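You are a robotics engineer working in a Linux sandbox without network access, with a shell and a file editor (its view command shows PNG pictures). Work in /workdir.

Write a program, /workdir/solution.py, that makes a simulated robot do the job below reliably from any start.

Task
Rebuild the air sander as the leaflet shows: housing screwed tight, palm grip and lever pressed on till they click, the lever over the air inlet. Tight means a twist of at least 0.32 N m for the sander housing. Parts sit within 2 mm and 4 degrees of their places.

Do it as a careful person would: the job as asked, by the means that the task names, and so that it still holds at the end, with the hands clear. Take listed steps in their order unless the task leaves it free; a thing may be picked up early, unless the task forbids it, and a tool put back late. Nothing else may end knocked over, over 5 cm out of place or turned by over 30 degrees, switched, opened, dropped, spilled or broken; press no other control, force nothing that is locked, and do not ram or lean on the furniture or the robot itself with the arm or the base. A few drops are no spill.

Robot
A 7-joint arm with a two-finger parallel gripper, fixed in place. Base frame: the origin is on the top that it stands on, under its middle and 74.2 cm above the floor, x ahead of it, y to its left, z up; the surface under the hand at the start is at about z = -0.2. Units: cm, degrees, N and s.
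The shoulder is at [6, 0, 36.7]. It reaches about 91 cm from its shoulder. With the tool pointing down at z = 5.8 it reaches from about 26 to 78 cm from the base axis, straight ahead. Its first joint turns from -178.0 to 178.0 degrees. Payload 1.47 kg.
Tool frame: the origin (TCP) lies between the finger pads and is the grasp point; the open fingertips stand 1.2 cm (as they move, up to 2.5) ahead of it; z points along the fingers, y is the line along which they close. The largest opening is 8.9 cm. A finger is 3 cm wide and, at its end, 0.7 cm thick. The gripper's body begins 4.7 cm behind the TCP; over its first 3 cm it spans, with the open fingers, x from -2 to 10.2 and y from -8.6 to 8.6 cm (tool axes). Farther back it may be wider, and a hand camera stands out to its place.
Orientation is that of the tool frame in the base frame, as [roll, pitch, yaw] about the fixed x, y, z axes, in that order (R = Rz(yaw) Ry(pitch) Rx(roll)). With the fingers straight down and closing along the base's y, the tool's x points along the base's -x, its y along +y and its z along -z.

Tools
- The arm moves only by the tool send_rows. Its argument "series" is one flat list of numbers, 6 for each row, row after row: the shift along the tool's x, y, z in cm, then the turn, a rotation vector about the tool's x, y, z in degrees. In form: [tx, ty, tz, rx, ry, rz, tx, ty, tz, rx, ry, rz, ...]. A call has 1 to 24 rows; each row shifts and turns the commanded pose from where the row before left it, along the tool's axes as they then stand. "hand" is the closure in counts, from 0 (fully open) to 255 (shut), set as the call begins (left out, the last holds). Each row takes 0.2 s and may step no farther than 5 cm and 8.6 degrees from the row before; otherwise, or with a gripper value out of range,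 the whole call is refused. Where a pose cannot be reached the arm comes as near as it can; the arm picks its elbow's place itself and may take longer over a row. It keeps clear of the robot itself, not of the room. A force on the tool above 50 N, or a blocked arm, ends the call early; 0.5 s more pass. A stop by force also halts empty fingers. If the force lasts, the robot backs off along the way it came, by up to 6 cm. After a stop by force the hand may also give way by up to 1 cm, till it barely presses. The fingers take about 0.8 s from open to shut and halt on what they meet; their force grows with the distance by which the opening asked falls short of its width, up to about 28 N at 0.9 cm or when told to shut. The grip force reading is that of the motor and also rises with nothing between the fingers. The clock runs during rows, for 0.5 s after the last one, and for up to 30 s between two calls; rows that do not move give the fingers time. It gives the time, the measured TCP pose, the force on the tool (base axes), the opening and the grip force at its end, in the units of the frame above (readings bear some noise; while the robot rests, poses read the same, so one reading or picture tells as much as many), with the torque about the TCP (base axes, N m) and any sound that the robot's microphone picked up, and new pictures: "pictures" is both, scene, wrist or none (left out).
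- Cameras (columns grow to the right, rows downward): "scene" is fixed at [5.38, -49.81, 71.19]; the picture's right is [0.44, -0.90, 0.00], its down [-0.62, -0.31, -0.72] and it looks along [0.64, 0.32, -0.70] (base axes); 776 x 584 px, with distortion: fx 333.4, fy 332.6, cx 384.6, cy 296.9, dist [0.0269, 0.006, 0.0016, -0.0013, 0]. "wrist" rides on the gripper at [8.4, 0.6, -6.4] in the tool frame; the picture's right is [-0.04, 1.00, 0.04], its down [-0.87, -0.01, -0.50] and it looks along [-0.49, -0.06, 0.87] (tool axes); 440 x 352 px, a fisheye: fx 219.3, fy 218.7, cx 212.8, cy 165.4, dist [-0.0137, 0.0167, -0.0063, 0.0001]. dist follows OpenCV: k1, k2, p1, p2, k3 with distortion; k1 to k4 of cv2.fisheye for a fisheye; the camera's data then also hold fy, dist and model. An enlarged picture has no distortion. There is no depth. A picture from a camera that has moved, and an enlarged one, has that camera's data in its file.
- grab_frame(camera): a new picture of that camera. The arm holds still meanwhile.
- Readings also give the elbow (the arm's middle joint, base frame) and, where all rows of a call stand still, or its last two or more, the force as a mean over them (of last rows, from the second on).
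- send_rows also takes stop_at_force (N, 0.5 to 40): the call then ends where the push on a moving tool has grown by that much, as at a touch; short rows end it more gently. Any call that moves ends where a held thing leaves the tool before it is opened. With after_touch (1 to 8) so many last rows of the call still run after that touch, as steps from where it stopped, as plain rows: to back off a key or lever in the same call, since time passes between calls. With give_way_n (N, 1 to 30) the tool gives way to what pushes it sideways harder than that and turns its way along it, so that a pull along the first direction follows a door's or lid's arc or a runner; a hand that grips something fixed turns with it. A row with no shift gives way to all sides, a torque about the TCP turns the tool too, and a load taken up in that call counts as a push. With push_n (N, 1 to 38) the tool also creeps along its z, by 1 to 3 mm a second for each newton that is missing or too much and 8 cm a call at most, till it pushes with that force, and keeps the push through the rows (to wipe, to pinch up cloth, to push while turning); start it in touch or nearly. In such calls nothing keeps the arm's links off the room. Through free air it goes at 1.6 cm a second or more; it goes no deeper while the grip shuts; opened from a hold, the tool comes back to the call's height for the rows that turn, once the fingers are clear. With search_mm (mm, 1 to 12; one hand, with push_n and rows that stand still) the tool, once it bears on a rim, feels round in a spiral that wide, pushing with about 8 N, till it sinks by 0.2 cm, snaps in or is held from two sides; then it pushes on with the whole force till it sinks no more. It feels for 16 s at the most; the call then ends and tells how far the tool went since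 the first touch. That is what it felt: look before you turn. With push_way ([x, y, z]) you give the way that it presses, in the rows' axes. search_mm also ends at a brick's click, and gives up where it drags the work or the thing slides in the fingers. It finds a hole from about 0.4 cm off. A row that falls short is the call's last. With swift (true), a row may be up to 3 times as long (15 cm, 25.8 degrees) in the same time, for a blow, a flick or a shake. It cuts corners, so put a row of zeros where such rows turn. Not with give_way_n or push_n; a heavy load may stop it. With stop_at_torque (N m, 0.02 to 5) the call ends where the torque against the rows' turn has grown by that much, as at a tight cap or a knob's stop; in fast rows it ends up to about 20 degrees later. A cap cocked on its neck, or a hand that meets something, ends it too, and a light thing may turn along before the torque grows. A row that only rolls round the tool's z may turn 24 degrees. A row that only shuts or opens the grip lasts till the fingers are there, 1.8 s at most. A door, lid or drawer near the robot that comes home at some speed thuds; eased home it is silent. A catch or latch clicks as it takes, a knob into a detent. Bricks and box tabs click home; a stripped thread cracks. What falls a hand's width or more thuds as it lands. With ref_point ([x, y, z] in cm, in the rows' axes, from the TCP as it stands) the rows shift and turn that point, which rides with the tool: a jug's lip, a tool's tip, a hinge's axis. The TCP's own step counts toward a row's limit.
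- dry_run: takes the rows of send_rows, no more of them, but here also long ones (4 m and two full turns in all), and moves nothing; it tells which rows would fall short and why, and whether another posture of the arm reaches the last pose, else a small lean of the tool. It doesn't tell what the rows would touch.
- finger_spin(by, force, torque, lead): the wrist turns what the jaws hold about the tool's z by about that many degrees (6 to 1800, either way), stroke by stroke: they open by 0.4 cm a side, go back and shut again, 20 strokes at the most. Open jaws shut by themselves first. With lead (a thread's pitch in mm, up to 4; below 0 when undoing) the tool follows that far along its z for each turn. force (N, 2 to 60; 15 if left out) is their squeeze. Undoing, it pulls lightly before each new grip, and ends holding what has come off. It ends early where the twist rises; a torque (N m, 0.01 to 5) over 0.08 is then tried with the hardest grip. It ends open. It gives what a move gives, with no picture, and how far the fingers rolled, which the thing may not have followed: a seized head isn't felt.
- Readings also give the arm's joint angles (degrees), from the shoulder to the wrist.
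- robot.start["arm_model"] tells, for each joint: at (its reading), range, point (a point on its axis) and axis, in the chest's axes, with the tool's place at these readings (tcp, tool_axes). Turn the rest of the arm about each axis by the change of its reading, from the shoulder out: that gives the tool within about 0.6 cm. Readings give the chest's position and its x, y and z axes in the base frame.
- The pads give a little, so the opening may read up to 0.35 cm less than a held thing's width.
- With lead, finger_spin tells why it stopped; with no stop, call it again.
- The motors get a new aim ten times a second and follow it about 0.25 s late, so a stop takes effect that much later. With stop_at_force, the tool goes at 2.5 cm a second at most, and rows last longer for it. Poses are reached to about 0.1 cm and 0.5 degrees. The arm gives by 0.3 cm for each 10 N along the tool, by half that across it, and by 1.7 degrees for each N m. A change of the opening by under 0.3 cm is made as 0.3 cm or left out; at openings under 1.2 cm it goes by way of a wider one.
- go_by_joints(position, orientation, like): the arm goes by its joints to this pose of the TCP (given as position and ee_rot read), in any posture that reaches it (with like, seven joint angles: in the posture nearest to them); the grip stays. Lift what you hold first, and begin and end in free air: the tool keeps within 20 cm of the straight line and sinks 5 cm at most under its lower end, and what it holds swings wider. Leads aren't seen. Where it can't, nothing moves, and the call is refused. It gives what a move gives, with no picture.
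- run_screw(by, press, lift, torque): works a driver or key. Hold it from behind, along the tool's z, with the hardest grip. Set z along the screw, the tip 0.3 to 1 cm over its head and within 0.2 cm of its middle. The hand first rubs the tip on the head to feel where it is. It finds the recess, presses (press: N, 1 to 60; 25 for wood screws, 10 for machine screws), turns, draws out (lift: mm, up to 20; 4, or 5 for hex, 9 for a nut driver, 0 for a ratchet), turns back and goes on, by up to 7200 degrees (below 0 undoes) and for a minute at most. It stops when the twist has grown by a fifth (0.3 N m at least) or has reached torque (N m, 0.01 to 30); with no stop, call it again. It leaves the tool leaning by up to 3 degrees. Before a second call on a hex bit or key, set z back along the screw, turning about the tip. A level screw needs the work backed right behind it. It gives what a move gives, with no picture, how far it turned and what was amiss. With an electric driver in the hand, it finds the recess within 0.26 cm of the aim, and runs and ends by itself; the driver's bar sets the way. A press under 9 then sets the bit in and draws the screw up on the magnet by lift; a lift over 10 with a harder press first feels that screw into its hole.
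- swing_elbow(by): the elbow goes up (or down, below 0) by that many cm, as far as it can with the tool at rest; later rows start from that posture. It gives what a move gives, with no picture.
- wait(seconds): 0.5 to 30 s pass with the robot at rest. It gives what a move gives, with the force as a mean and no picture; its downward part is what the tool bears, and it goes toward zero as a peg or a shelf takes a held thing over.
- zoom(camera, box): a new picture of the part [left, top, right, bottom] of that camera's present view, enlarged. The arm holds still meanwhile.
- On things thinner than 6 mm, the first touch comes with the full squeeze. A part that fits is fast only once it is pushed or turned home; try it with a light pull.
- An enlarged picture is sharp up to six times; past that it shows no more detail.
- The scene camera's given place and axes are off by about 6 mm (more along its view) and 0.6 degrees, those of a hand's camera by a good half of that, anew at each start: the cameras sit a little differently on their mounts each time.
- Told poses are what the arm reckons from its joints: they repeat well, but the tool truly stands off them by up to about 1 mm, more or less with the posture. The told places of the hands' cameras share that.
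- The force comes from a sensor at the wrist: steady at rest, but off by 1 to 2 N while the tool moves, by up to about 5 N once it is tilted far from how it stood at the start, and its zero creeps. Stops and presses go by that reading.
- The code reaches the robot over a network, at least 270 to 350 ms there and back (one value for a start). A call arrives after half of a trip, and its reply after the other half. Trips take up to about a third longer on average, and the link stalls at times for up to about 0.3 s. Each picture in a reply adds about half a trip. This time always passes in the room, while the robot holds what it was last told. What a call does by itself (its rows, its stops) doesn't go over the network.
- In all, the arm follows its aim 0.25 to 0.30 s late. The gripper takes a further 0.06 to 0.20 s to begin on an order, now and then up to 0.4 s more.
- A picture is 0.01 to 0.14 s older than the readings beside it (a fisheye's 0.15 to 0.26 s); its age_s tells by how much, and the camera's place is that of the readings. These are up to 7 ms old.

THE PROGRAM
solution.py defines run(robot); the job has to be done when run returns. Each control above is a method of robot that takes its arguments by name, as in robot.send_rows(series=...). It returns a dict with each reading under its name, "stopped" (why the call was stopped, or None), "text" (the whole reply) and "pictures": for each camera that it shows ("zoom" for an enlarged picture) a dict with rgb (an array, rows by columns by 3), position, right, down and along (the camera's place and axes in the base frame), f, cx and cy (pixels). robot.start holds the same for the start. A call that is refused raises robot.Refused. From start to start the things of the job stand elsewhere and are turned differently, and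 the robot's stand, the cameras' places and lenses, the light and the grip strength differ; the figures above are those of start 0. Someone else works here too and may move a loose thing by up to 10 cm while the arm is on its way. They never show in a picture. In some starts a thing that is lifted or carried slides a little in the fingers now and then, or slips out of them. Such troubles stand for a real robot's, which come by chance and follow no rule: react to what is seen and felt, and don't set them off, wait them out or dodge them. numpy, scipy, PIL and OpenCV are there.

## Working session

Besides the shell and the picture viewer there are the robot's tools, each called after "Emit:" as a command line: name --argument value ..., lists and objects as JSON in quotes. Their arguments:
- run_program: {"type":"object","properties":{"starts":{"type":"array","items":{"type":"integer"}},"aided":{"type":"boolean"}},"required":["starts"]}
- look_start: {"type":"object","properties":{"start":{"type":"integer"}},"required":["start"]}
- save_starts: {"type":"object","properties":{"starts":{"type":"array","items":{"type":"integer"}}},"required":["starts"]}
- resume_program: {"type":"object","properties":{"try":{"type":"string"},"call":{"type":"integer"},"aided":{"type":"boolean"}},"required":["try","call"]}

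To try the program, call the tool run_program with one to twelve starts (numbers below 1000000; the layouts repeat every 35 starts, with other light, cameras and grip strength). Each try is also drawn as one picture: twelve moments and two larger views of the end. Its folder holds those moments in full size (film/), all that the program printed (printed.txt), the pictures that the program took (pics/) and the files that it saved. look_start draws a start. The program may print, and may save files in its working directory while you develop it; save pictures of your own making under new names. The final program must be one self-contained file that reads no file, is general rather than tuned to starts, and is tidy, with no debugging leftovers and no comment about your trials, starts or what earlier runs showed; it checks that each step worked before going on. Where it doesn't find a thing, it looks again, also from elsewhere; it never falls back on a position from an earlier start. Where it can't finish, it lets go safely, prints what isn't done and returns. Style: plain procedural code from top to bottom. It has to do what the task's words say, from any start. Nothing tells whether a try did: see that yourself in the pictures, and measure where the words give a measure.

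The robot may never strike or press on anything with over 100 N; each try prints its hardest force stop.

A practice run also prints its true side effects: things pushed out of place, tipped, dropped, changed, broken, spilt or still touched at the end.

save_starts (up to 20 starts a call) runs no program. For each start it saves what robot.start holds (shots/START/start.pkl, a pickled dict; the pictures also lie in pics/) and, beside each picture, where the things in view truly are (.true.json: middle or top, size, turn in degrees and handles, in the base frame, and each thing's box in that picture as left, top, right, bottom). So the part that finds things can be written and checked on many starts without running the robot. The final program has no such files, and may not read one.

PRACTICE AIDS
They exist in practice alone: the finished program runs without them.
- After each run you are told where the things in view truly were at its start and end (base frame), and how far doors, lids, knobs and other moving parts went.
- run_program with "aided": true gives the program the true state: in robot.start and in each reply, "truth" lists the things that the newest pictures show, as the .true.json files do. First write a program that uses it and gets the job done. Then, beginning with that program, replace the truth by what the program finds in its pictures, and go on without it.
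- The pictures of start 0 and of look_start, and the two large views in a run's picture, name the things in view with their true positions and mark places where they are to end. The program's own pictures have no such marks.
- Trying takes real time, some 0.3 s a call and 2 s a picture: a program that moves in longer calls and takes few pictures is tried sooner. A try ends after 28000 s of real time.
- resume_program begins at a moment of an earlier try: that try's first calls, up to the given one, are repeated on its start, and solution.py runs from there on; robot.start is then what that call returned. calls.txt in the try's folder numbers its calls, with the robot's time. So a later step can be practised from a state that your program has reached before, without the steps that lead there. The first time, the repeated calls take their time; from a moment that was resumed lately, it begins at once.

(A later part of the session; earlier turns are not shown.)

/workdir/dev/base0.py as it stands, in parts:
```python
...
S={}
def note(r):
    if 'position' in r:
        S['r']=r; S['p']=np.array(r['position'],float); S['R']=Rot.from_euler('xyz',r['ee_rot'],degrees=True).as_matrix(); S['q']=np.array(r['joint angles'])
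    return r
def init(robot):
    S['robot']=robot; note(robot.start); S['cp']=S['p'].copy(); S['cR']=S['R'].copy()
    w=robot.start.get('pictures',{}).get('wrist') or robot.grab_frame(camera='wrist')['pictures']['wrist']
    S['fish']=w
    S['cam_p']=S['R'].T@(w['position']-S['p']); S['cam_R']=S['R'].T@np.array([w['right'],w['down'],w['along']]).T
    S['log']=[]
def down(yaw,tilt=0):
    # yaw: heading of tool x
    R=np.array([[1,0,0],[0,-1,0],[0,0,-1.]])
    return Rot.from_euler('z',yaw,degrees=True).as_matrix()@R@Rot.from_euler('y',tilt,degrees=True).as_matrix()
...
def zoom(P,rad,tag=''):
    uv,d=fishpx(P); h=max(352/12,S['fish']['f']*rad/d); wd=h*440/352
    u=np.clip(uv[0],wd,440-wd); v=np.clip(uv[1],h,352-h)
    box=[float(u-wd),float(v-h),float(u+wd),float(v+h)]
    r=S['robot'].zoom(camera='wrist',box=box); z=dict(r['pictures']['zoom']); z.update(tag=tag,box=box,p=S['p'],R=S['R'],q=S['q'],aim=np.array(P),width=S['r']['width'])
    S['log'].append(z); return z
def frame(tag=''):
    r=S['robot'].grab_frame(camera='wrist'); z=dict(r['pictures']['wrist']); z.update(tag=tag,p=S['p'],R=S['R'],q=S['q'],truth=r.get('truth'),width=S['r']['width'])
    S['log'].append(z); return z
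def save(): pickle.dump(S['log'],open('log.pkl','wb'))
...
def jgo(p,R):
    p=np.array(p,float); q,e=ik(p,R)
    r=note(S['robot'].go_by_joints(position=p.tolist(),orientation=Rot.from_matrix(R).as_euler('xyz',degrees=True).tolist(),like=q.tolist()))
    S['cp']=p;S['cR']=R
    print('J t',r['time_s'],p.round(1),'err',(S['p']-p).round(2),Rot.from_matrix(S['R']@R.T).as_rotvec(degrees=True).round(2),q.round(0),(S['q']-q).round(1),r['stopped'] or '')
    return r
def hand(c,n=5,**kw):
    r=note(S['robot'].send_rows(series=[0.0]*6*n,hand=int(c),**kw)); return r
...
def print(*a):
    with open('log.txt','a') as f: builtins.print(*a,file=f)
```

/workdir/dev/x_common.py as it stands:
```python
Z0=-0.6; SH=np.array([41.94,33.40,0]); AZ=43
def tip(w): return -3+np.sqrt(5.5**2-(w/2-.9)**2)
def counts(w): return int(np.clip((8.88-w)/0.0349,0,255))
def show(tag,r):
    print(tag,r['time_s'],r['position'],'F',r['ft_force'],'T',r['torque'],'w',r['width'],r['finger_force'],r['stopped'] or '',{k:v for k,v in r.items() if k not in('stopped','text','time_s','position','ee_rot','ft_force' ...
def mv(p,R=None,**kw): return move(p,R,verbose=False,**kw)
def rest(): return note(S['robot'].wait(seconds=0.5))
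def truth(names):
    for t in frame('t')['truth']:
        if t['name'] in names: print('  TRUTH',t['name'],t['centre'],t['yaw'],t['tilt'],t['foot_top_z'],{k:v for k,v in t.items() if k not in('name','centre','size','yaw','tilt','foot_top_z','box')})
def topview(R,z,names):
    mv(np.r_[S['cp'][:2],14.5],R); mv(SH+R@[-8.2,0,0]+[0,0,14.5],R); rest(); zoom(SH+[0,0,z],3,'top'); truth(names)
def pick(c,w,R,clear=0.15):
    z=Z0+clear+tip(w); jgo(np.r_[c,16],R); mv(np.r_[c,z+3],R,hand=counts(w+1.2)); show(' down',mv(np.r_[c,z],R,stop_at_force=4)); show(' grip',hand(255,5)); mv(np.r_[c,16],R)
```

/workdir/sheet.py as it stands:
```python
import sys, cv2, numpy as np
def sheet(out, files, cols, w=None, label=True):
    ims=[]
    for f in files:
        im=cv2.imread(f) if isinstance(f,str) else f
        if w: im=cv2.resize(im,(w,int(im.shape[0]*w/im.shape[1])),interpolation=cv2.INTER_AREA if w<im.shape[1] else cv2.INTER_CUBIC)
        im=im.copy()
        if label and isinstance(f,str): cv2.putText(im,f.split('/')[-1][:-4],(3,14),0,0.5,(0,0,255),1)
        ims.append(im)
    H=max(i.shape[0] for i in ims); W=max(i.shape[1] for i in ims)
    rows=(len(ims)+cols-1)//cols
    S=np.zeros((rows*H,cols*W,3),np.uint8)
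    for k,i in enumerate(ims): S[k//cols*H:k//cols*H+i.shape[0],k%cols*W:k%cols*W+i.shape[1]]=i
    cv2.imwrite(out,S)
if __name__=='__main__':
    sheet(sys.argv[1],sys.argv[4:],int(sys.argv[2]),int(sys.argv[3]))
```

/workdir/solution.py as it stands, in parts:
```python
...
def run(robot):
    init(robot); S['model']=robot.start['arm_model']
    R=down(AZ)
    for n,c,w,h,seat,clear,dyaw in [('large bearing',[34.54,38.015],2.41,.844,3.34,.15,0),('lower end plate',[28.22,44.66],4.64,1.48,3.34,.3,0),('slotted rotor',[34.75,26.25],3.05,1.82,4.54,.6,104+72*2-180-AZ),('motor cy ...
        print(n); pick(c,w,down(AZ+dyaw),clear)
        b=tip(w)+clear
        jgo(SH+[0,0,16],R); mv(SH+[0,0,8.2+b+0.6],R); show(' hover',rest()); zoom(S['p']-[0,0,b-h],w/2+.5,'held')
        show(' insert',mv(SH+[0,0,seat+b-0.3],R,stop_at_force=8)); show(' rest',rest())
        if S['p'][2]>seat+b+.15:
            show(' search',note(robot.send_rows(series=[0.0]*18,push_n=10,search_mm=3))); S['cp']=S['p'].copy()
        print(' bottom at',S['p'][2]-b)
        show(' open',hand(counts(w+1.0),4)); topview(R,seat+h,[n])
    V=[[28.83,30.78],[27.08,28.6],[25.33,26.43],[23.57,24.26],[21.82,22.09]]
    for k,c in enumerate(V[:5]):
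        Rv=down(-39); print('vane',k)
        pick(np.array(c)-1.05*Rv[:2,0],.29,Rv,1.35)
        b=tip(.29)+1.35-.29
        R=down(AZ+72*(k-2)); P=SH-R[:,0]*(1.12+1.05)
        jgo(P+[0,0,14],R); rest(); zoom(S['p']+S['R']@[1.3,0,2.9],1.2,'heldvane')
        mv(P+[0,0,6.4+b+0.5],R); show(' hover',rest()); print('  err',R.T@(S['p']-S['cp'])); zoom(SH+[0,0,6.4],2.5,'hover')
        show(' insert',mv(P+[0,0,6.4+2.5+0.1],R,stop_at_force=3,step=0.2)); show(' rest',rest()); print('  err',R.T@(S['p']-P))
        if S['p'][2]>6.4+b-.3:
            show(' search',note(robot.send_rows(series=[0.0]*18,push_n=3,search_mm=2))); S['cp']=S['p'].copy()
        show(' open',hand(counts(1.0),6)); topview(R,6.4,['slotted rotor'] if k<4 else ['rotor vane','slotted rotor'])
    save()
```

```bash
cd /workdir; d=$(ls -d runs/* | tail -1); sed 's/the force on the tool changed by as much as was asked; the commanded pose now lies on the row.s line, as far along as the tool got/TOUCH/; s/ {}//' $d/log.txt | grep -v '^J' | grep -v -e ' down' -e ' open' | cut -c1-330; python3 sheet.py v/a.png 6 320 $d/pics/*_zoom.png
```

```text
large bearing
 grip 9.4 [34.57, 37.97, 2.01] F [-0.1, 0.0, 0.2] T [-0.02, -0.04, 0.0] w 2.4 27.7  {"joints allow a turn about the tool's z of": [210.0, -230.0]}
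 hover 15.6 [41.86, 33.45, 11.49] F [-0.2, -0.2, 0.0] T [0.02, -0.03, 0.0] w 2.4 27.5 
 insert 17.6 [41.96, 33.45, 10.5] F [2.5, -0.6, -1.6] T [0.0, -0.06, 0.0] w 2.4 27.6 stopped in row 1: TOUCH {"joints allow a turn about the tool's z of": [220.0, -220.0], 'stopped in row 1': "the force on the tool changed by as much as was asked; the commanded pose now lies on the row's line, as far along as the tool got"}
 rest 18.9 [41.96, 33.45, 10.5] F [2.5, -0.5, -1.9] T [-0.01, -0.08, -0.01] w 2.4 27.3 
 search 27.4 [41.98, 33.29, 10.26] F [0.9, -0.6, 0.5] T [0.02, 0.0, -0.01] w 2.4 28.2 stopped in row 3: it sank and bears again, or is held from two sides; the commanded pose is now the measured one {"joints allow a turn about the tool's z of": [220.0, -220.0], 'the tool went since the first touch': [-0.01, -0.17, -0.23], 'stopp
 bottom at 7.6184633298137765
  TRUTH large bearing [42.0, 33.4, 8.1] -73.0 5 [7.5, 8.6]
lower end plate
 grip 44.1 [28.24, 44.67, 2.07] F [-0.3, -0.1, -0.2] T [0.02, -0.05, 0.0] w 4.64 27.5  {"joints allow a turn about the tool's z of": [190.0, -240.0]}
 hover 49.9 [41.97, 33.41, 11.47] F [0.1, -0.3, -0.5] T [0.06, 0.01, -0.01] w 4.64 28.0 
 insert 52.1 [42.02, 33.45, 10.29] F [0.2, -0.1, -0.2] T [0.05, 0.01, 0.0] w 4.64 27.6 stopped in row 1: TOUCH {"joints allow a turn about the tool's z of": [220.0, -220.0], 'stopped in row 1': "the force on the tool changed by as much as was asked; the commanded pose now lies on the row's line, as far along as the tool got"}
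 rest 53.4 [41.99, 33.39, 10.28] F [1.0, 0.5, -0.4] T [0.03, -0.04, 0.0] w 4.64 27.3 
 search 62.7 [42.06, 33.57, 10.15] F [0.6, 0.1, 0.2] T [0.05, -0.06, 0.0] w 4.6 27.6 stopped in row 3: it sank and bears again, or is held from two sides; the commanded pose is now the measured one {"joints allow a turn about the tool's z of": [210.0, -220.0], 'the tool went since the first touch': [0.01, 0.13, -0.13], 'stopped 
 bottom at 7.5364700998300584
  TRUTH lower end plate [41.9, 33.5, 8.3] 29.0 8 [7.1, 9.4]
slotted rotor
 grip 76.8 [34.77, 26.23, 2.48] F [-0.3, -0.5, -0.1] T [0.04, -0.02, 0.0] w 3.04 27.7  {"joints allow a turn about the tool's z of": [250.0, -200.0]}
 hover 83.2 [41.94, 33.41, 11.92] F [1.0, 1.1, 2.3] T [0.06, 0.0, 0.0] w 3.04 27.4 
 insert 85.0 [41.89, 33.38, 11.79] F [0.0, 0.5, 0.8] T [0.03, -0.04, 0.01] w 3.04 28.0 stopped in row 1: TOUCH {"joints allow a turn about the tool's z of": [220.0, -220.0], 'stopped in row 1': "the force on the tool changed by as much as was asked; the commanded pose now lies on the row's line, as far along as the tool got"}
 rest 86.3 [41.91, 33.38, 11.79] F [-0.6, -0.4, -0.2] T [0.05, 0.01, 0.0] w 3.04 28.4 
 search 95.7 [42.03, 33.61, 11.68] F [-0.3, -0.2, -0.1] T [0.03, -0.01, -0.01] w 3.04 28.0 stopped in row 3: it sank and bears again, or is held from two sides; the commanded pose is now the measured one {"joints allow a turn about the tool's z of": [210.0, -220.0], 'the tool went since the first touch': [0.05, 0.21, -0.11], 'st
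 bottom at 8.6156267514014
  TRUTH slotted rotor [42.0, 33.6, 9.5] 79.0 5 [8.4, 10.6]
motor cylinder
 grip 110.2 [35.13, 18.66, 2.38] F [-0.1, -0.4, -0.1] T [0.06, 0.0, -0.01] w 0.0 20.9  {"joints allow a turn about the tool's z of": [240.0, -220.0]}
 hover 116.1 [41.99, 33.41, 12.73] F [-7.7, -7.2, 21.7] T [-0.29, 0.29, 0.0] w 0.0 21.9 
 insert 117.8 [42.04, 33.41, 12.64] F [0.0, -0.5, -0.1] T [0.08, 0.01, -0.02] w 0.0 20.9 stopped in row 1: TOUCH {"joints allow a turn about the tool's z of": [210.0, -210.0], 'stopped in row 1': "the force on the tool changed by as much as was asked; the commanded pose now lies on the row's line, as far along as the tool got"}
 rest 119.2 [42.02, 33.41, 12.68] F [-0.3, -0.3, -0.2] T [0.05, -0.03, -0.02] w 0.0 20.8 
 search 136.6 [41.97, 33.16, 12.43] F [-1.0, -0.1, 7.5] T [0.14, -0.03, 0.0] w 0.0 20.7  {"joints allow a turn about the tool's z of": [220.0, -210.0], 'the tool went since the first touch': [-0.04, -0.26, -0.05]}
 bottom at 9.460279336874217
  TRUTH motor cylinder [34.8, 25.8, 0.3] 87.0 0 [-0.6, 1.2]
vane 0
 grip 152.5 [28.04, 31.46, 3.18] F [-0.2, -0.7, 0.1] T [0.12, -0.03, -0.01] w 0.28 24.4  {"joints allow a turn about the tool's z of": [130.0, -320.0]}
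 hover 161.0 [42.55, 35.93, 12.1] F [-6.4, -4.2, 30.2] T [-0.48, 0.27, -0.08] w 0.28 25.3 
  err [-0.42991026 -0.11604582 -1.69206691]
 insert 162.7 [42.57, 35.93, 12.09] F [-0.3, -0.6, 1.4] T [0.05, 0.03, -0.01] w 0.28 25.0 stopped in row 2: TOUCH {"joints allow a turn about the tool's z of": [70.0, -360.0], 'stopped in row 2': "the force on the tool changed by as much as was asked; the commanded pose now lies on the row's line, as far along as the tool got"}
 rest 164.0 [42.56, 35.92, 12.09] F [-0.1, -0.5, 0.4] T [0.06, -0.02, 0.0] w 0.28 25.2 
  err [ -0.42200208  -0.12777019 -12.09      ]
 search 181.2 [42.48, 35.95, 12.07] F [0.4, -0.4, 2.1] T [-0.06, -0.09, 0.0] w 0.28 24.8  {"joints allow a turn about the tool's z of": [70.0, -360.0], 'the tool went since the first touch': [-0.09, 0.02, -0.01]}
  TRUTH slotted rotor [42.0, 33.5, 8.8] 78.0 5 [7.7, 9.8]
vane 1
 grip 196.7 [26.3, 29.23, 3.18] F [-0.3, -0.2, -0.4] T [0.03, -0.04, 0.0] w 0.28 24.7  {"joints allow a turn about the tool's z of": [130.0, -320.0]}
 hover 203.9 [40.11, 34.64, 11.63] F [-9.9, -6.3, 26.5] T [-0.38, -0.12, -0.22] w 0.28 24.9 
  err [-0.03171799 -0.19732683 -1.22206691]
 insert 205.7 [40.09, 34.56, 11.67] F [0.1, -0.2, 1.1] T [0.02, -0.05, -0.01] w 0.28 24.6 stopped in row 3: TOUCH {"joints allow a turn about the tool's z of": [140.0, -290.0], 'stopped in row 3': "the force on the tool changed by as much as was asked; the commanded pose now lies on the row's line, as far along as the tool got"}
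 rest 207.0 [40.07, 34.55, 11.66] F [0.8, 1.3, 2.3] T [0.09, -0.09, 0.03] w 0.28 24.7 
  err [ -0.02306992  -0.09921867 -11.66      ]
 search 224.0 [40.08, 34.44, 11.7] F [-1.7, 3.6, 2.2] T [0.09, -0.06, 0.03] w 0.28 24.2  {"joints allow a turn about the tool's z of": [140.0, -290.0], 'the tool went since the first touch': [0.02, -0.1, 0.02]}
  TRUTH slotted rotor [41.9, 33.4, 8.3] 81.0 4 [7.3, 9.4]
vane 2
 grip 238.4 [24.51, 27.07, 3.2] F [-0.4, -0.2, 0.1] T [0.03, -0.04, 0.0] w 0.28 24.8  {"joints allow a turn about the tool's z of": [130.0, -320.0]}
 hover 246.8 [40.47, 31.87, 11.22] F [-6.3, -7.2, 19.8] T [0.01, -0.12, -0.01] w 0.0 21.7 
  err [ 0.05145257  0.11643357 -0.81206691]
 insert 248.5 [40.41, 31.84, 11.26] F [-1.7, -1.5, 3.0] T [0.06, -0.06, -0.02] w 0.0 22.9 stopped in row 2: TOUCH {"joints allow a turn about the tool's z of": [220.0, -220.0], 'stopped in row 2': "the force on the tool changed by as much as was asked; the commanded pose now lies on the row's line, as far along as the tool got"}
 rest 249.8 [40.32, 31.89, 11.26] F [-0.3, -0.6, 0.7] T [0.08, -0.08, -0.02] w 0.0 22.5 
  err [-4.46105203e-02 -4.93253856e-04 -1.12600000e+01]
 search 267.0 [39.96, 32.16, 11.22] F [-0.4, -2.1, 3.5] T [0.04, -0.08, -0.03] w 0.0 21.9  {"joints allow a turn about the tool's z of": [220.0, -220.0], 'the tool went since the first touch': [-0.43, 0.19, -0.03]}
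  TRUTH slotted rotor [41.9, 33.4, 7.9] 81.0 1 [7.0, 8.8]
vane 3
 grip 282.6 [22.76, 24.86, 3.21] F [-0.9, -0.3, 0.3] T [0.06, -0.13, 0.0] w 0.28 24.9  {"joints allow a turn about the tool's z of": [100.0, -230.0]}
 hover 292.6 [43.02, 31.47, 11.08] F [-4.5, -4.8, 14.9] T [0.11, 0.14, 0.08] w 0.28 24.6 
  err [-0.03560175  0.16315916 -0.67206691]
 insert 294.4 [43.0, 31.47, 11.09] F [-1.0, -0.3, 1.7] T [0.01, -0.04, 0.0] w 0.28 24.9 stopped in row 2: TOUCH {"joints allow a turn about the tool's z of": [290.0, -140.0], 'stopped in row 2': "the force on the tool changed by as much as was asked; the commanded pose now lies on the row's line, as far along as the tool got"}
 rest 295.7 [42.88, 31.47, 11.12] F [0.1, 0.0, 0.7] T [0.05, -0.07, 0.0] w 0.28 24.8 
  err [  0.0235648    0.03627607 -11.12      ]
 search 312.9 [42.76, 31.11, 11.08] F [1.7, -1.9, 3.0] T [0.05, -0.09, -0.03] w 0.28 24.5  {"joints allow a turn about the tool's z of": [290.0, -140.0], 'the tool went since the first touch': [-0.12, -0.35, -0.02]}
  TRUTH slotted rotor [41.9, 33.4, 7.7] 70.0 2 [6.8, 8.7]
vane 4
 grip 329.6 [21.01, 22.73, 3.17] F [-0.5, -0.1, 0.1] T [0.03, -0.07, -0.01] w 0.28 24.7  {"joints allow a turn about the tool's z of": [90.0, -210.0]}
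 hover 341.0 [44.36, 33.9, 11.57] F [-4.9, -5.1, 23.1] T [-0.12, 0.35, 0.05] w 0.28 24.8 
  err [-0.29289636  0.20134926 -1.16206691]
 insert 342.8 [44.38, 33.91, 11.58] F [-1.0, -0.9, 1.8] T [0.02, -0.05, -0.01] w 0.28 24.8 stopped in row 3: TOUCH {"joints allow a turn about the tool's z of": [360.0, -70.0], 'stopped in row 3': "the force on the tool changed by as much as was asked; the commanded pose now lies on the row's line, as far along as the tool got"}
 rest 344.1 [44.38, 33.91, 11.59] F [-0.5, -0.5, 1.3] T [0.0, -0.03, 0.0] w 0.28 24.8 
  err [ -0.31396598   0.20883734 -11.59      ]
 search 349.3 [44.44, 33.65, 10.91] F [-0.9, -0.4, 1.4] T [-0.02, -0.06, -0.01] w 0.28 24.9 stopped in row 3: it sank and bears again, or is held from two sides; the commanded pose is now the measured one {"joints allow a turn about the tool's z of": [360.0, -70.0], 'the tool went since the first touch': [0.08, -0.27, -0.68], 's
  TRUTH slotted rotor [41.9, 33.4, 7.6] 76.0 3 [6.6, 8.6]
  TRUTH rotor vane [43.4, 33.5, 7.5] 3.0 4 [6.6, 8.4]
  TRUTH rotor vane [46.5, 26.2, -0.5] 81.0 90 [-0.6, -0.4]
  TRUTH rotor vane [24.6, 27.2, 0.8] -40.0 90 [0.4, 1.2]
  TRUTH rotor vane [41.0, 34.0, 7.6] -35.0 3 [6.7, 8.5]
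  TRUTH rotor vane [42.4, 35.1, 7.5] -106.0 3 [6.6, 8.4]
```

View /workdir/v/a.png

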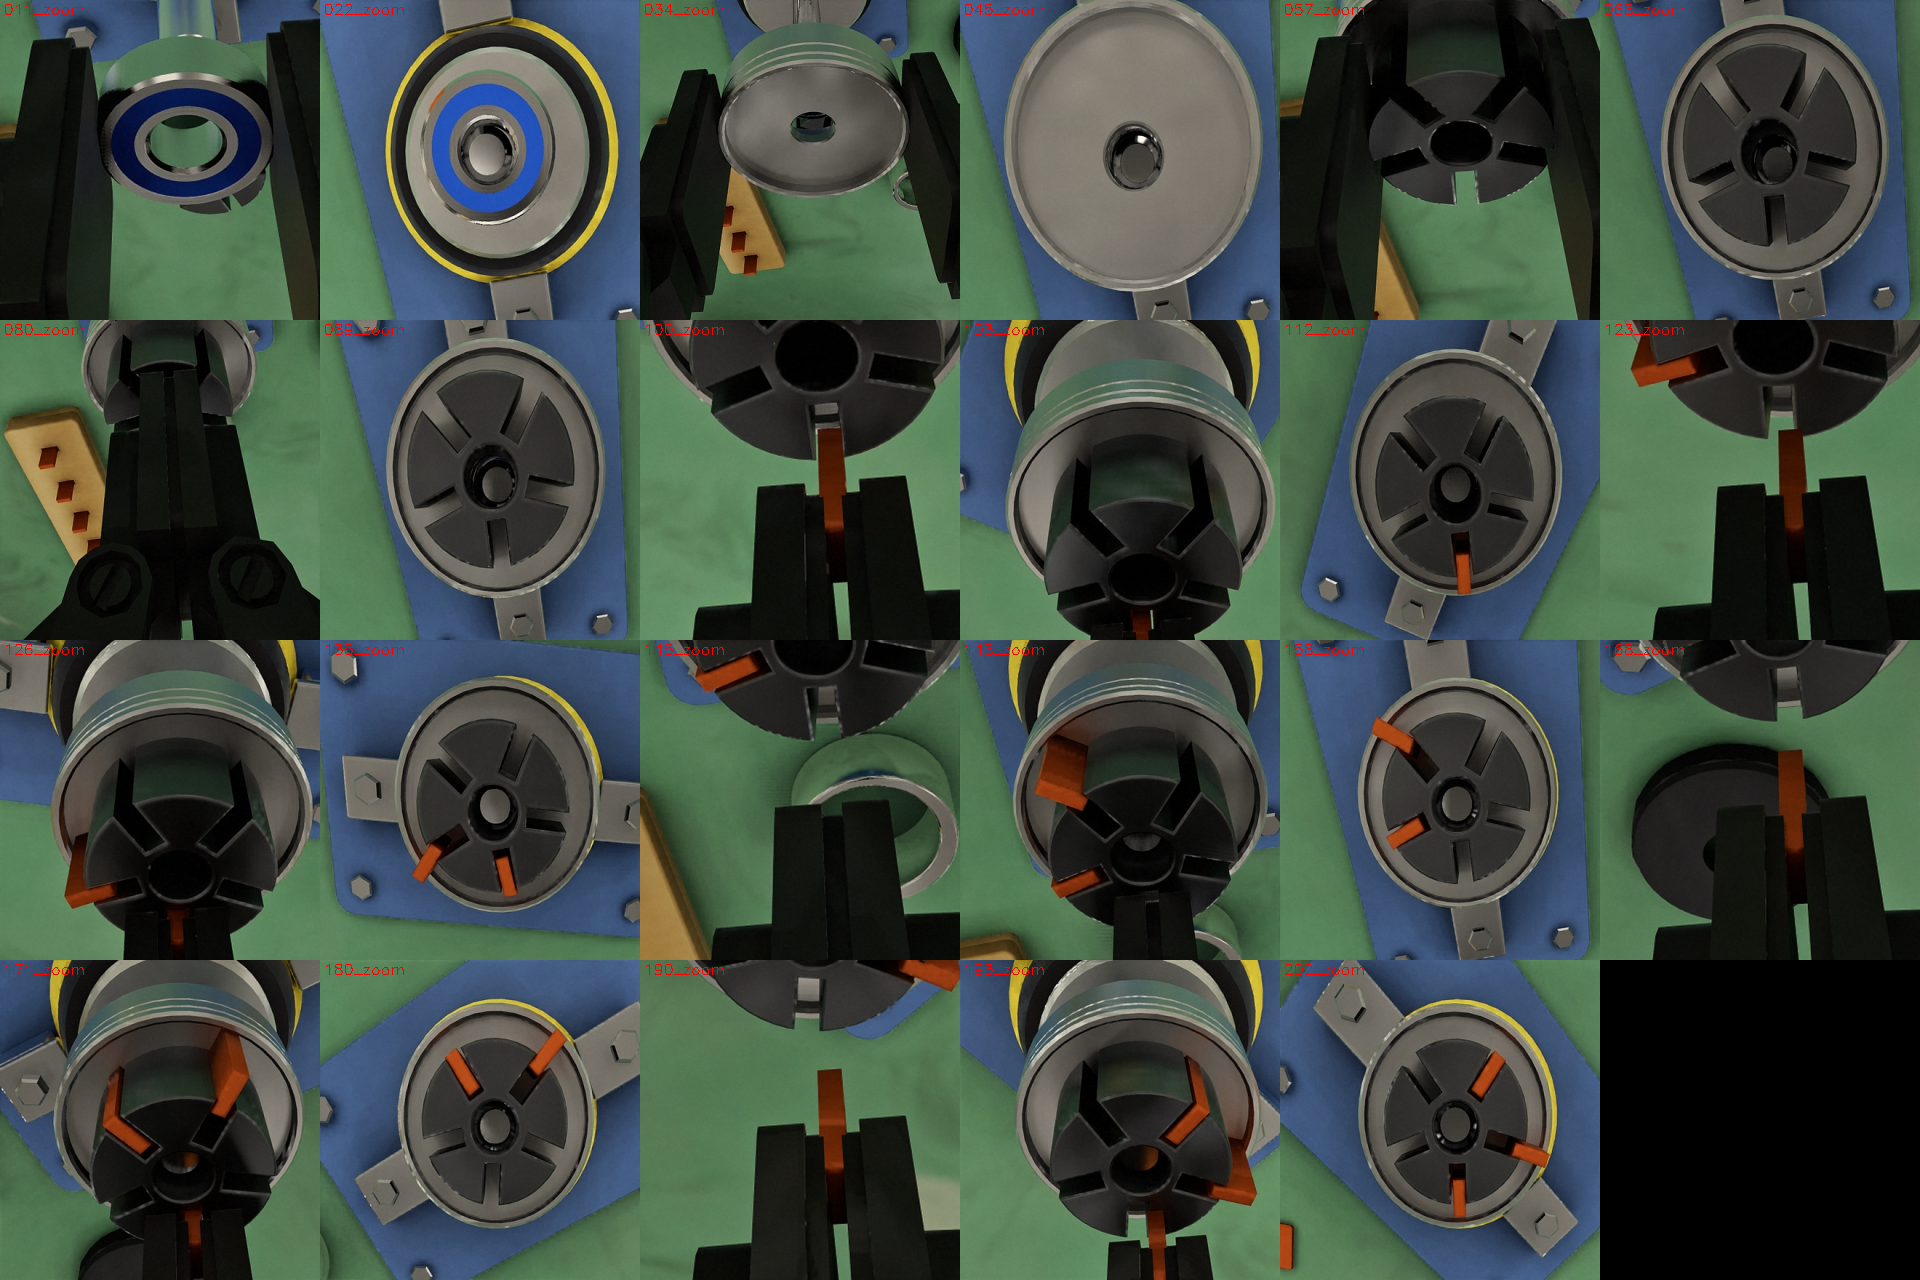

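```bash
cd /workdir; head -12 runs/010_start11/calls.txt; python3 - <<'EOF'
import re
s=open('dev/x_common.py').read()
a=s.index('def show'); b=s.index('def mv')
s=s[:a]+'''def show(tag,r):
    extra=[l for l in r['text'].split('\\n') if l.split(':')[0] not in ('time_s','position','ee_rot','ft_force','torque','width','finger_force','joint angles','elbow','chest position','chest axes','mean force',"joints allow a turn about the tool's z of")]
    extra=' | '.join(extra).replace("the force on the tool changed by as much as was asked; the commanded pose now lies on the row's line, as far along as the tool got",'TOUCH')
    print(tag,r['position'],'F',r['ft_force'],'T',r['torque'],'w',r['width'],extra)
def begin(robot):
    init(robot); S['model']=robot.start.get('arm_model') or MODEL
'''+s[b:]
import pickle
s+='MODEL='+repr(pickle.load(open('shots/11/start.pkl','rb'))['arm_model'])+'\n'
open('dev/x_common.py','w').write(s)
EOF
cat dev/base0.py dev/x_common.py > solution.py; cat >> solution.py <<'EOF'
def run(robot):
    begin(robot); print(list(robot.start))
    R=down(AZ); b=tip(2.41)+.15; S['cR']=R; S['cp']=SH+[0,0,8.2+b+0.6]
    for z in [8.2,8.0,7.9,7.8,7.7,7.5,7.3,7.0,6.5,6,5.5,5,4.5,4,3.6,3.4,3.2,3.0]:
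        r=mv(SH+[0,0,z+b],R,step=0.15); show(f'{z} {S["p"][2]-b:.2f}',r)
        if r['ft_force'][2]>38: break
    show(' open',hand(counts(3.4),4)); topview(R,4.2,['large bearing'])
EOF
```

```text
1 3.7 s go_by_joints
2 5.2 s send_rows
3 7.2 s send_rows
4 9.4 s send_rows
5 11.0 s send_rows
6 13.0 s go_by_joints
7 14.3 s send_rows
8 15.6 s wait
9 15.9 s zoom
10 17.6 s send_rows
11 18.9 s wait
12 27.4 s send_rows
```

Emit:
resume_program --try "runs/010_start11" --call 8 --aided true

```text
start 11: the program ran to its end; ended at 49 s after 25 calls; force stops 0; side effects: none; picture: runs/011_start11/film.png
truly, at the start (base frame, cm): large bearing middle [34.5, 38.0, -0.2], turned -74.0 degrees; lower end plate middle [28.2, 44.7, 0.1], turned 28.0 degrees; slotted rotor middle [34.7, 26.2, 0.3], turned 104.0 degrees; motor cylinder middle [35.1, 18.7, 0.3], turned 87.0 degrees; rotor vane middle [21.8, 22.1, 0.6], turned 142.0 degrees; rotor vane middle [23.6, 24.3, 0.6], turned -39.0 degrees; rotor vane middle [25.3, 26.4, 0.6], turned 142.0 degrees; rotor vane middle [27.1, 28.6, 0.6], turned -39.0 degrees; rotor vane middle [28.8, 30.8, 0.6], turned -39.0 degrees; upper end plate middle [55.8, 15.4, 0.0], turned 40.0 degrees; small bearing middle [59.1, 40.2, -0.2], turned -8.0 degrees; sander housing middle [45.8, 56.9, 1.4], turned 60.0 degrees; palm grip middle [44.9, 22.6, 0.0], turned 60.0 degrees; throttle lever middle [56.1, 44.2, -0.1], turned 58.0 degrees; vane holder middle [25.3, 26.4, -0.1], turned 51.0 degrees; leaflet middle [17.7, 58.9, 12.6], turned 43.0 degrees
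truly, at the end (base frame, cm): large bearing middle [42.0, 33.4, 8.1], turned -73.0 degrees; lower end plate middle [28.2, 44.7, 0.1], turned 28.0 degrees; slotted rotor middle [34.7, 26.2, 0.3], turned 104.0 degrees; motor cylinder middle [35.1, 18.7, 0.3], turned 87.0 degrees; rotor vane middle [21.8, 22.1, 0.6], turned 142.0 degrees; rotor vane middle [23.6, 24.3, 0.6], turned -39.0 degrees; rotor vane middle [25.3, 26.4, 0.6], turned 142.0 degrees; rotor vane middle [27.1, 28.6, 0.6], turned -39.0 degrees; rotor vane middle [28.8, 30.8, 0.6], turned -39.0 degrees; upper end plate middle [55.8, 15.4, 0.0], turned 40.0 degrees; small bearing middle [59.1, 40.2, -0.2], turned -8.0 degrees; sander housing middle [45.8, 56.9, 1.4], turned 60.0 degrees; palm grip middle [44.9, 22.6, 0.0], turned 60.0 degrees; throttle lever middle [56.1, 44.2, -0.1], turned 58.0 degrees; vane holder middle [25.3, 26.4, -0.1], turned 51.0 degrees; leaflet middle [17.7, 58.9, 12.6], turned 43.0 degrees
```

```bash
cd /workdir; d=$(ls -d runs/* | tail -1); cat $d/log.txt
```

```text
['stopped', 'text', 'time_s', 'position', 'ee_rot', 'ft_force', 'mean force', 'torque', 'width', 'finger_force', 'joint angles', 'elbow', 'chest position', 'chest axes', 'truth', 'pictures', 'arm_model']
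8.2 8.23 [41.93, 33.43, 10.87] F [0.1, -0.1, -0.4] T [0.02, 0.01, 0.01] w 2.4 
8.0 7.97 [41.95, 33.41, 10.61] F [0.0, -0.3, -0.4] T [0.04, -0.01, 0.0] w 2.4 
7.9 7.90 [41.95, 33.41, 10.54] F [-0.3, -0.1, -0.1] T [0.02, -0.08, 0.0] w 2.4 
7.8 7.90 [41.95, 33.41, 10.54] F [-0.9, -0.7, 2.6] T [-0.03, 0.01, -0.01] w 2.4 
7.7 7.90 [41.95, 33.41, 10.54] F [-1.8, -1.7, 4.7] T [-0.01, 0.01, -0.01] w 2.4 
7.5 7.90 [41.95, 33.41, 10.54] F [-3.4, -3.0, 8.9] T [-0.09, 0.06, 0.0] w 2.4 
7.3 7.78 [41.97, 33.4, 10.42] F [-4.2, -4.2, 11.7] T [-0.1, 0.08, -0.01] w 2.4 
7.0 7.65 [41.97, 33.4, 10.29] F [-5.3, -4.8, 14.9] T [-0.16, 0.14, -0.01] w 2.4 
6.5 7.26 [42.06, 33.49, 9.9] F [-3.1, -2.8, 14.0] T [-0.03, 0.08, -0.04] w 2.4 
6 6.96 [42.12, 33.55, 9.6] F [-3.2, -4.0, 17.1] T [-0.08, 0.07, -0.04] w 2.4 
5.5 6.54 [42.22, 33.62, 9.18] F [-2.4, -3.1, 17.2] T [-0.07, 0.09, -0.03] w 2.4 
5 6.08 [42.25, 33.66, 8.72] F [-1.7, -2.4, 17.8] T [-0.03, 0.06, -0.04] w 2.36 
4.5 5.67 [42.28, 33.72, 8.31] F [-1.3, -1.5, 17.3] T [-0.02, 0.03, -0.05] w 2.36 
4 5.21 [42.33, 33.74, 7.85] F [-0.7, -1.5, 17.6] T [-0.01, 0.1, -0.04] w 2.36 
3.6 4.78 [42.34, 33.75, 7.42] F [-1.2, -1.6, 17.9] T [-0.01, 0.04, -0.04] w 2.36 
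3.4 4.68 [42.36, 33.78, 7.32] F [-0.4, -0.5, 17.8] T [-0.02, 0.05, -0.05] w 2.36 
3.2 4.23 [42.36, 33.76, 6.87] F [1.4, 1.2, 12.2] T [0.0, 0.03, -0.04] w 2.52 
3.0 3.89 [42.31, 33.72, 6.53] F [1.6, 1.4, 10.4] T [-0.09, 0.08, -0.03] w 2.72 
 open [42.31, 33.72, 6.53] F [0.2, -0.2, -0.1] T [0.03, 0.03, 0.0] w 3.4 
  TRUTH large bearing [42.0, 33.4, 8.1] -73.0 1 [7.6, 8.5] {}
```

```bash
cd /workdir; tail -3 runs/011_start11/calls.txt; cat dev/base0.py dev/x_common.py > solution.py; cat >> solution.py <<'EOF'
def run(robot):
    begin(robot)
    R=down(AZ); jgo(SH+[0,0,14],R); b=tip(1.3)
    mv(SH+[0,0,9+b],R,hand=counts(1.3)); rest(); zoom(SH+[0,0,8],1.5,'a')
    for z in [8.5,8.3,8.1,7.9,7.5,7.0,6.5,6,5.5,5,4.5,4.2,4,3.8,3.5]:
        r=mv(SH+[0,0,z+b],R,step=0.15); show(f'{z} {S["p"][2]-b:.2f}',r)
        if r['ft_force'][2]>38: break
    topview(R,4.2,['large bearing'])
    for n,c,w,h,seat,clear,dyaw in [('lower end plate',[28.22,44.66],4.64,1.48,3.34,.3,0)]:
        print(n); pick(c,w,down(AZ+dyaw),clear)
        b=tip(w)+clear
        jgo(SH+[0,0,16],R); mv(SH+[0,0,8.2+b+0.6],R); show(' hover',rest()); zoom(S['p']-[0,0,b-h],w/2+.5,'held')
        for z in [7.5,7.2,7.0,6.8,6.5,6,5,4.5,4.2,4,3.6,3.4,3.2,3.0]:
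            r=mv(SH+[0,0,z+b],R,step=0.15); show(f'{z} {S["p"][2]-b:.2f}',r)
            if r['ft_force'][2]>12: break
        show(' open',hand(counts(w+1.0),4)); topview(R,seat+h,[n])
    save()
EOF
```

```text
31 48.2 s wait
32 48.5 s zoom
33 48.9 s grab_frame
```

Emit:
resume_program --try "runs/011_start11" --call 30 --aided true

```text
start 11: the program ran to its end; ended at 122 s after 53 calls; force stops 0; side effects: none; picture: runs/012_start11/film.png
truly, at the start (base frame, cm): large bearing middle [34.5, 38.0, -0.2], turned -74.0 degrees; lower end plate middle [28.2, 44.7, 0.1], turned 28.0 degrees; slotted rotor middle [34.7, 26.2, 0.3], turned 104.0 degrees; motor cylinder middle [35.1, 18.7, 0.3], turned 87.0 degrees; rotor vane middle [21.8, 22.1, 0.6], turned 142.0 degrees; rotor vane middle [23.6, 24.3, 0.6], turned -39.0 degrees; rotor vane middle [25.3, 26.4, 0.6], turned 142.0 degrees; rotor vane middle [27.1, 28.6, 0.6], turned -39.0 degrees; rotor vane middle [28.8, 30.8, 0.6], turned -39.0 degrees; upper end plate middle [55.8, 15.4, 0.0], turned 40.0 degrees; small bearing middle [59.1, 40.2, -0.2], turned -8.0 degrees; sander housing middle [45.8, 56.9, 1.4], turned 60.0 degrees; palm grip middle [44.9, 22.6, 0.0], turned 60.0 degrees; throttle lever middle [56.1, 44.2, -0.1], turned 58.0 degrees; vane holder middle [25.3, 26.4, -0.1], turned 51.0 degrees; leaflet middle [17.7, 58.9, 12.6], turned 43.0 degrees
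truly, at the end (base frame, cm): large bearing middle [42.0, 33.4, 4.5], turned -73.0 degrees; lower end plate middle [42.0, 33.5, 4.8], turned 28.0 degrees; slotted rotor middle [34.7, 26.2, 0.3], turned 104.0 degrees; motor cylinder middle [35.1, 18.7, 0.3], turned 87.0 degrees; rotor vane middle [21.8, 22.1, 0.6], turned 142.0 degrees; rotor vane middle [23.6, 24.3, 0.6], turned -39.0 degrees; rotor vane middle [25.3, 26.4, 0.6], turned 142.0 degrees; rotor vane middle [27.1, 28.6, 0.6], turned -39.0 degrees; rotor vane middle [28.8, 30.8, 0.6], turned -39.0 degrees; upper end plate middle [55.8, 15.4, 0.0], turned 40.0 degrees; small bearing middle [59.1, 40.2, -0.2], turned -8.0 degrees; sander housing middle [45.8, 56.9, 1.4], turned 60.0 degrees; palm grip middle [44.9, 22.6, 0.0], turned 60.0 degrees; throttle lever middle [56.1, 44.2, -0.1], turned 58.0 degrees; vane holder middle [25.3, 26.4, -0.1], turned 51.0 degrees; leaflet middle [17.7, 58.9, 12.6], turned 43.0 degrees
```

```bash
cd /workdir; d=$(ls -d runs/* | tail -1); grep -v ^J $d/log.txt
```

```text
8.5 8.53 [41.93, 33.38, 11.02] F [-0.1, -0.2, 0.1] T [0.03, 0.0, 0.01] w 1.28 
8.3 8.52 [41.93, 33.38, 11.01] F [-1.3, -1.7, 4.2] T [0.01, 0.08, 0.01] w 1.28 
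8.1 8.52 [41.93, 33.38, 11.01] F [-3.2, -3.2, 8.7] T [-0.03, 0.08, 0.0] w 1.28 
7.9 8.52 [41.94, 33.38, 11.01] F [-4.6, -4.7, 13.1] T [-0.07, 0.17, 0.01] w 1.28 
7.5 8.51 [41.94, 33.39, 11.0] F [-7.8, -7.4, 21.6] T [-0.19, 0.22, 0.0] w 1.28 
7.0 8.32 [41.94, 33.39, 10.81] F [-9.6, -9.3, 27.2] T [-0.25, 0.32, 0.0] w 1.32 
6.5 7.94 [41.93, 33.37, 10.43] F [-11.5, -10.8, 29.6] T [-0.21, 0.28, 0.0] w 1.32 
6 7.47 [42.01, 33.43, 9.96] F [-10.1, -9.5, 28.7] T [-0.25, 0.26, 0.0] w 1.32 
5.5 7.00 [42.02, 33.44, 9.49] F [-9.4, -8.7, 28.7] T [-0.21, 0.29, 0.0] w 1.32 
5 6.46 [42.03, 33.46, 8.95] F [-9.9, -9.0, 29.3] T [-0.25, 0.29, -0.01] w 1.32 
4.5 5.96 [42.05, 33.48, 8.45] F [-9.3, -8.9, 28.8] T [-0.19, 0.28, 0.0] w 1.32 
4.2 5.72 [42.06, 33.48, 8.21] F [-9.2, -8.9, 28.6] T [-0.2, 0.32, 0.0] w 1.32 
4 5.53 [42.08, 33.51, 8.02] F [-8.9, -8.6, 27.6] T [-0.21, 0.31, -0.01] w 1.32 
3.8 5.36 [42.07, 33.49, 7.85] F [-8.8, -7.9, 28.2] T [-0.18, 0.24, 0.0] w 1.32 
3.5 4.98 [42.09, 33.52, 7.47] F [-8.1, -7.6, 27.5] T [-0.18, 0.26, -0.01] w 1.32 
  TRUTH large bearing [42.0, 33.4, 4.5] -73.0 0 [4.1, 5.0] {}
lower end plate
 down [28.26, 44.74, 2.05] F [0.2, 0.1, -0.2] T [0.0, 0.01, -0.01] w 5.84 
 grip [28.23, 44.68, 1.98] F [-0.2, -0.5, 0.2] T [0.08, -0.02, -0.01] w 4.64 
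 hover [41.94, 33.4, 11.46] F [-0.1, 0.0, -0.8] T [0.01, -0.01, 0.0] w 4.64 
7.5 7.58 [41.95, 33.43, 10.19] F [-0.2, -0.4, -0.8] T [0.06, -0.03, 0.0] w 4.64 
7.2 7.27 [41.93, 33.41, 9.88] F [0.0, -0.5, -0.8] T [0.08, 0.0, -0.01] w 4.64 
7.0 7.11 [41.93, 33.42, 9.72] F [0.0, -0.4, -0.6] T [0.07, -0.01, -0.01] w 4.64 
6.8 6.94 [41.93, 33.42, 9.55] F [0.2, -0.5, -0.6] T [0.08, 0.02, 0.01] w 4.64 
6.5 6.61 [41.94, 33.44, 9.22] F [-0.4, -0.2, -0.7] T [0.03, -0.07, 0.0] w 4.64 
6 6.02 [41.93, 33.43, 8.63] F [-0.2, -0.4, -0.6] T [0.08, -0.04, 0.0] w 4.64 
5 5.11 [41.95, 33.45, 7.72] F [-0.1, -0.4, -0.7] T [0.07, -0.01, -0.01] w 4.64 
4.5 4.65 [41.94, 33.43, 7.26] F [0.0, -0.4, -0.5] T [0.08, -0.03, 0.0] w 4.64 
4.2 4.35 [41.94, 33.43, 6.96] F [-0.2, -0.1, -0.5] T [0.03, -0.04, -0.01] w 4.64 
4 4.09 [41.94, 33.45, 6.7] F [-0.1, -0.5, -0.5] T [0.07, -0.01, -0.01] w 4.64 
3.6 4.07 [41.99, 33.47, 6.68] F [-2.8, -2.8, 6.9] T [-0.05, -0.02, 0.0] w 4.64 
3.4 4.07 [41.99, 33.46, 6.68] F [-3.4, -3.1, 10.3] T [0.0, 0.04, 0.03] w 4.64 
3.2 4.07 [41.99, 33.46, 6.68] F [-5.0, -4.5, 14.8] T [-0.04, 0.05, -0.03] w 4.64 
 open [41.98, 33.45, 6.67] F [-0.3, -0.5, 0.0] T [0.09, -0.05, -0.02] w 5.64 
  TRUTH lower end plate [42.0, 33.5, 4.8] 28.0 0 [4.1, 5.6] {}
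```

```bash
cd /workdir
tail -1 runs/012_start11/calls.txt; cat >> dev/x_common.py <<'EOF'
def where(n,c):
    T=[t for t in frame('t')['truth'] if t['name']==n]
    t=min(T,key=lambda t:np.hypot(*(np.array(t['centre'][:2])-c)))
    return np.array(c) if np.hypot(*(np.array(t['centre'][:2])-c))<.15 else np.array(t['centre'][:2])
def pick(n,c,w,R,clear=0.15,dx=0):
    z=Z0+clear+tip(w); jgo(np.r_[c,16],R); c=where(n,c); mv(np.r_[c-dx*R[:2,0],16],R); mv(np.r_[c-dx*R[:2,0],z+3],R,hand=counts(w+1.2)); c=where(n,c)-dx*R[:2,0]; mv(np.r_[c,z+3],R)
    mv(np.r_[c,z],R,stop_at_force=4); show(' grip',hand(255,5)); mv(np.r_[c,z+1.5],R,step=.4); mv(np.r_[c,16],R)
def press(top0,top1,w,R,fmax=36,comp=0.015,C=SH):
    b=tip(w); mv(C+[0,0,top0+b+1],R); mv(C+[0,0,top0+b+.3],R,hand=counts(w)); F=np.zeros(3); off=np.zeros(3); z=top0
    for k in range(25):
        z-=0.3; off[:2]+=comp*F[:2]
        r=mv(C+off+[0,0,z+b],R,step=.15); F=np.array(r['ft_force']); show(f'  {z:.2f} {S["p"][2]-b:.2f} {np.linalg.norm(off):.2f}',r)
        if F[2]>fmax or r['stopped']: break
    mv(C+[0,0,top0+b+1],R,step=.5)
EOF
cat dev/base0.py dev/x_common.py > solution.py; cat >> solution.py <<'EOF'
def run(robot):
    begin(robot)
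    R=down(AZ); jgo(SH+[0,0,14],R); hand(counts(1.3))
    press(5.6,4.5,1.3,R); topview(R,4.5,['lower end plate'])
    for n,c,w,h,seat,clear,dyaw in [('slotted rotor',[34.75,26.25],3.05,1.82,4.54,.6,104+72*2-180-AZ),('motor cylinder',[35.12,18.64],4.18,1.86,4.54,.6,0)]:
        print(n); pick(n,c,w,down(AZ+dyaw),clear)
        b=tip(w)+clear
        jgo(SH+[0,0,16],R); mv(SH+[0,0,8.2+b+0.6],R); show(' hover',rest()); zoom(S['p']-[0,0,b-h],w/2+.5,'held')
        show(' insert',mv(SH+[0,0,seat+b-0.5],R,stop_at_force=5)); 
        print(' bottom at',S['p'][2]-b)
        hand(counts(w+1.0),4); topview(R,seat+h,[n])
    V=[[28.83,30.78],[27.08,28.6],[25.33,26.43],[23.57,24.26],[21.82,22.09]]
    for k,c in enumerate(V[:5]):
        Rv=down(-39); print('vane',k)
        pick('rotor vane',np.array(c),.29,Rv,1.35,1.05)
        b=tip(.29)+1.35-.29
        R=down(AZ+72*(k-2)); P=SH-R[:,0]*(1.12+1.05)
        jgo(P+[0,0,14],R); rest(); zoom(S['p']+S['R']@[1.3,0,2.9],1.2,'heldvane')
        mv(P+[0,0,6.4+b+0.5],R); rest(); print('  err',(R.T@(S['p']-S['cp'])).round(2)); zoom(SH+[0,0,6.4],2.5,'hover')
        show(' insert',mv(P+[0,0,6.4+2.5+0.1],R,stop_at_force=3,step=0.2)); print('  err',(R.T@(S['p']-P)).round(2),S['p'][2]-b)
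        if S['p'][2]>6.4+b-.3:
            show(' search',note(robot.send_rows(series=[0.0]*18,push_n=3,search_mm=2))); S['cp']=S['p'].copy()
        hand(counts(1.0),6); topview(R,6.4,['slotted rotor'] if k<4 else ['rotor vane','slotted rotor'])
    save()
EOF
```

```text
83 121.4 s grab_frame
```

Emit:
resume_program --try "runs/012_start11" --call 80 --aided true

```text
start 11: the program ran to its end; ended at 364 s after 178 calls; force stops 0; side effects: none; picture: runs/013_start11/film.png
truly, at the start (base frame, cm): large bearing middle [34.5, 38.0, -0.2], turned -74.0 degrees; lower end plate middle [28.2, 44.7, 0.1], turned 28.0 degrees; slotted rotor middle [34.7, 26.2, 0.3], turned 104.0 degrees; motor cylinder middle [35.1, 18.7, 0.3], turned 87.0 degrees; rotor vane middle [21.8, 22.1, 0.6], turned 142.0 degrees; rotor vane middle [23.6, 24.3, 0.6], turned -39.0 degrees; rotor vane middle [25.3, 26.4, 0.6], turned 142.0 degrees; rotor vane middle [27.1, 28.6, 0.6], turned -39.0 degrees; rotor vane middle [28.8, 30.8, 0.6], turned -39.0 degrees; upper end plate middle [55.8, 15.4, 0.0], turned 40.0 degrees; small bearing middle [59.1, 40.2, -0.2], turned -8.0 degrees; sander housing middle [45.8, 56.9, 1.4], turned 60.0 degrees; palm grip middle [44.9, 22.6, 0.0], turned 60.0 degrees; throttle lever middle [56.1, 44.2, -0.1], turned 58.0 degrees; vane holder middle [25.3, 26.4, -0.1], turned 51.0 degrees; leaflet middle [17.7, 58.9, 12.6], turned 43.0 degrees
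truly, at the end (base frame, cm): large bearing middle [42.0, 33.4, 3.9], turned -73.0 degrees; lower end plate middle [42.0, 33.4, 4.2], turned 30.0 degrees; slotted rotor middle [27.7, 23.7, 0.7], turned 103.0 degrees; motor cylinder middle [42.0, 33.4, 5.6], turned 86.0 degrees; rotor vane middle [43.0, 33.5, 5.6], turned 7.0 degrees; rotor vane middle [42.4, 32.3, 5.6], turned 104.0 degrees; rotor vane middle [41.1, 32.6, 5.6], turned -132.0 degrees; rotor vane middle [27.3, 30.0, 0.5], turned -26.0 degrees; rotor vane middle [42.2, 34.4, 5.6], turned -100.0 degrees; upper end plate middle [55.8, 15.4, 0.0], turned 40.0 degrees; small bearing middle [59.1, 40.2, -0.2], turned -8.0 degrees; sander housing middle [45.8, 56.9, 1.4], turned 60.0 degrees; palm grip middle [44.9, 22.6, 0.0], turned 60.0 degrees; throttle lever middle [56.1, 44.2, -0.1], turned 58.0 degrees; vane holder middle [25.2, 26.5, -0.1], turned 51.0 degrees; leaflet middle [17.7, 58.9, 12.6], turned 43.0 degrees
```

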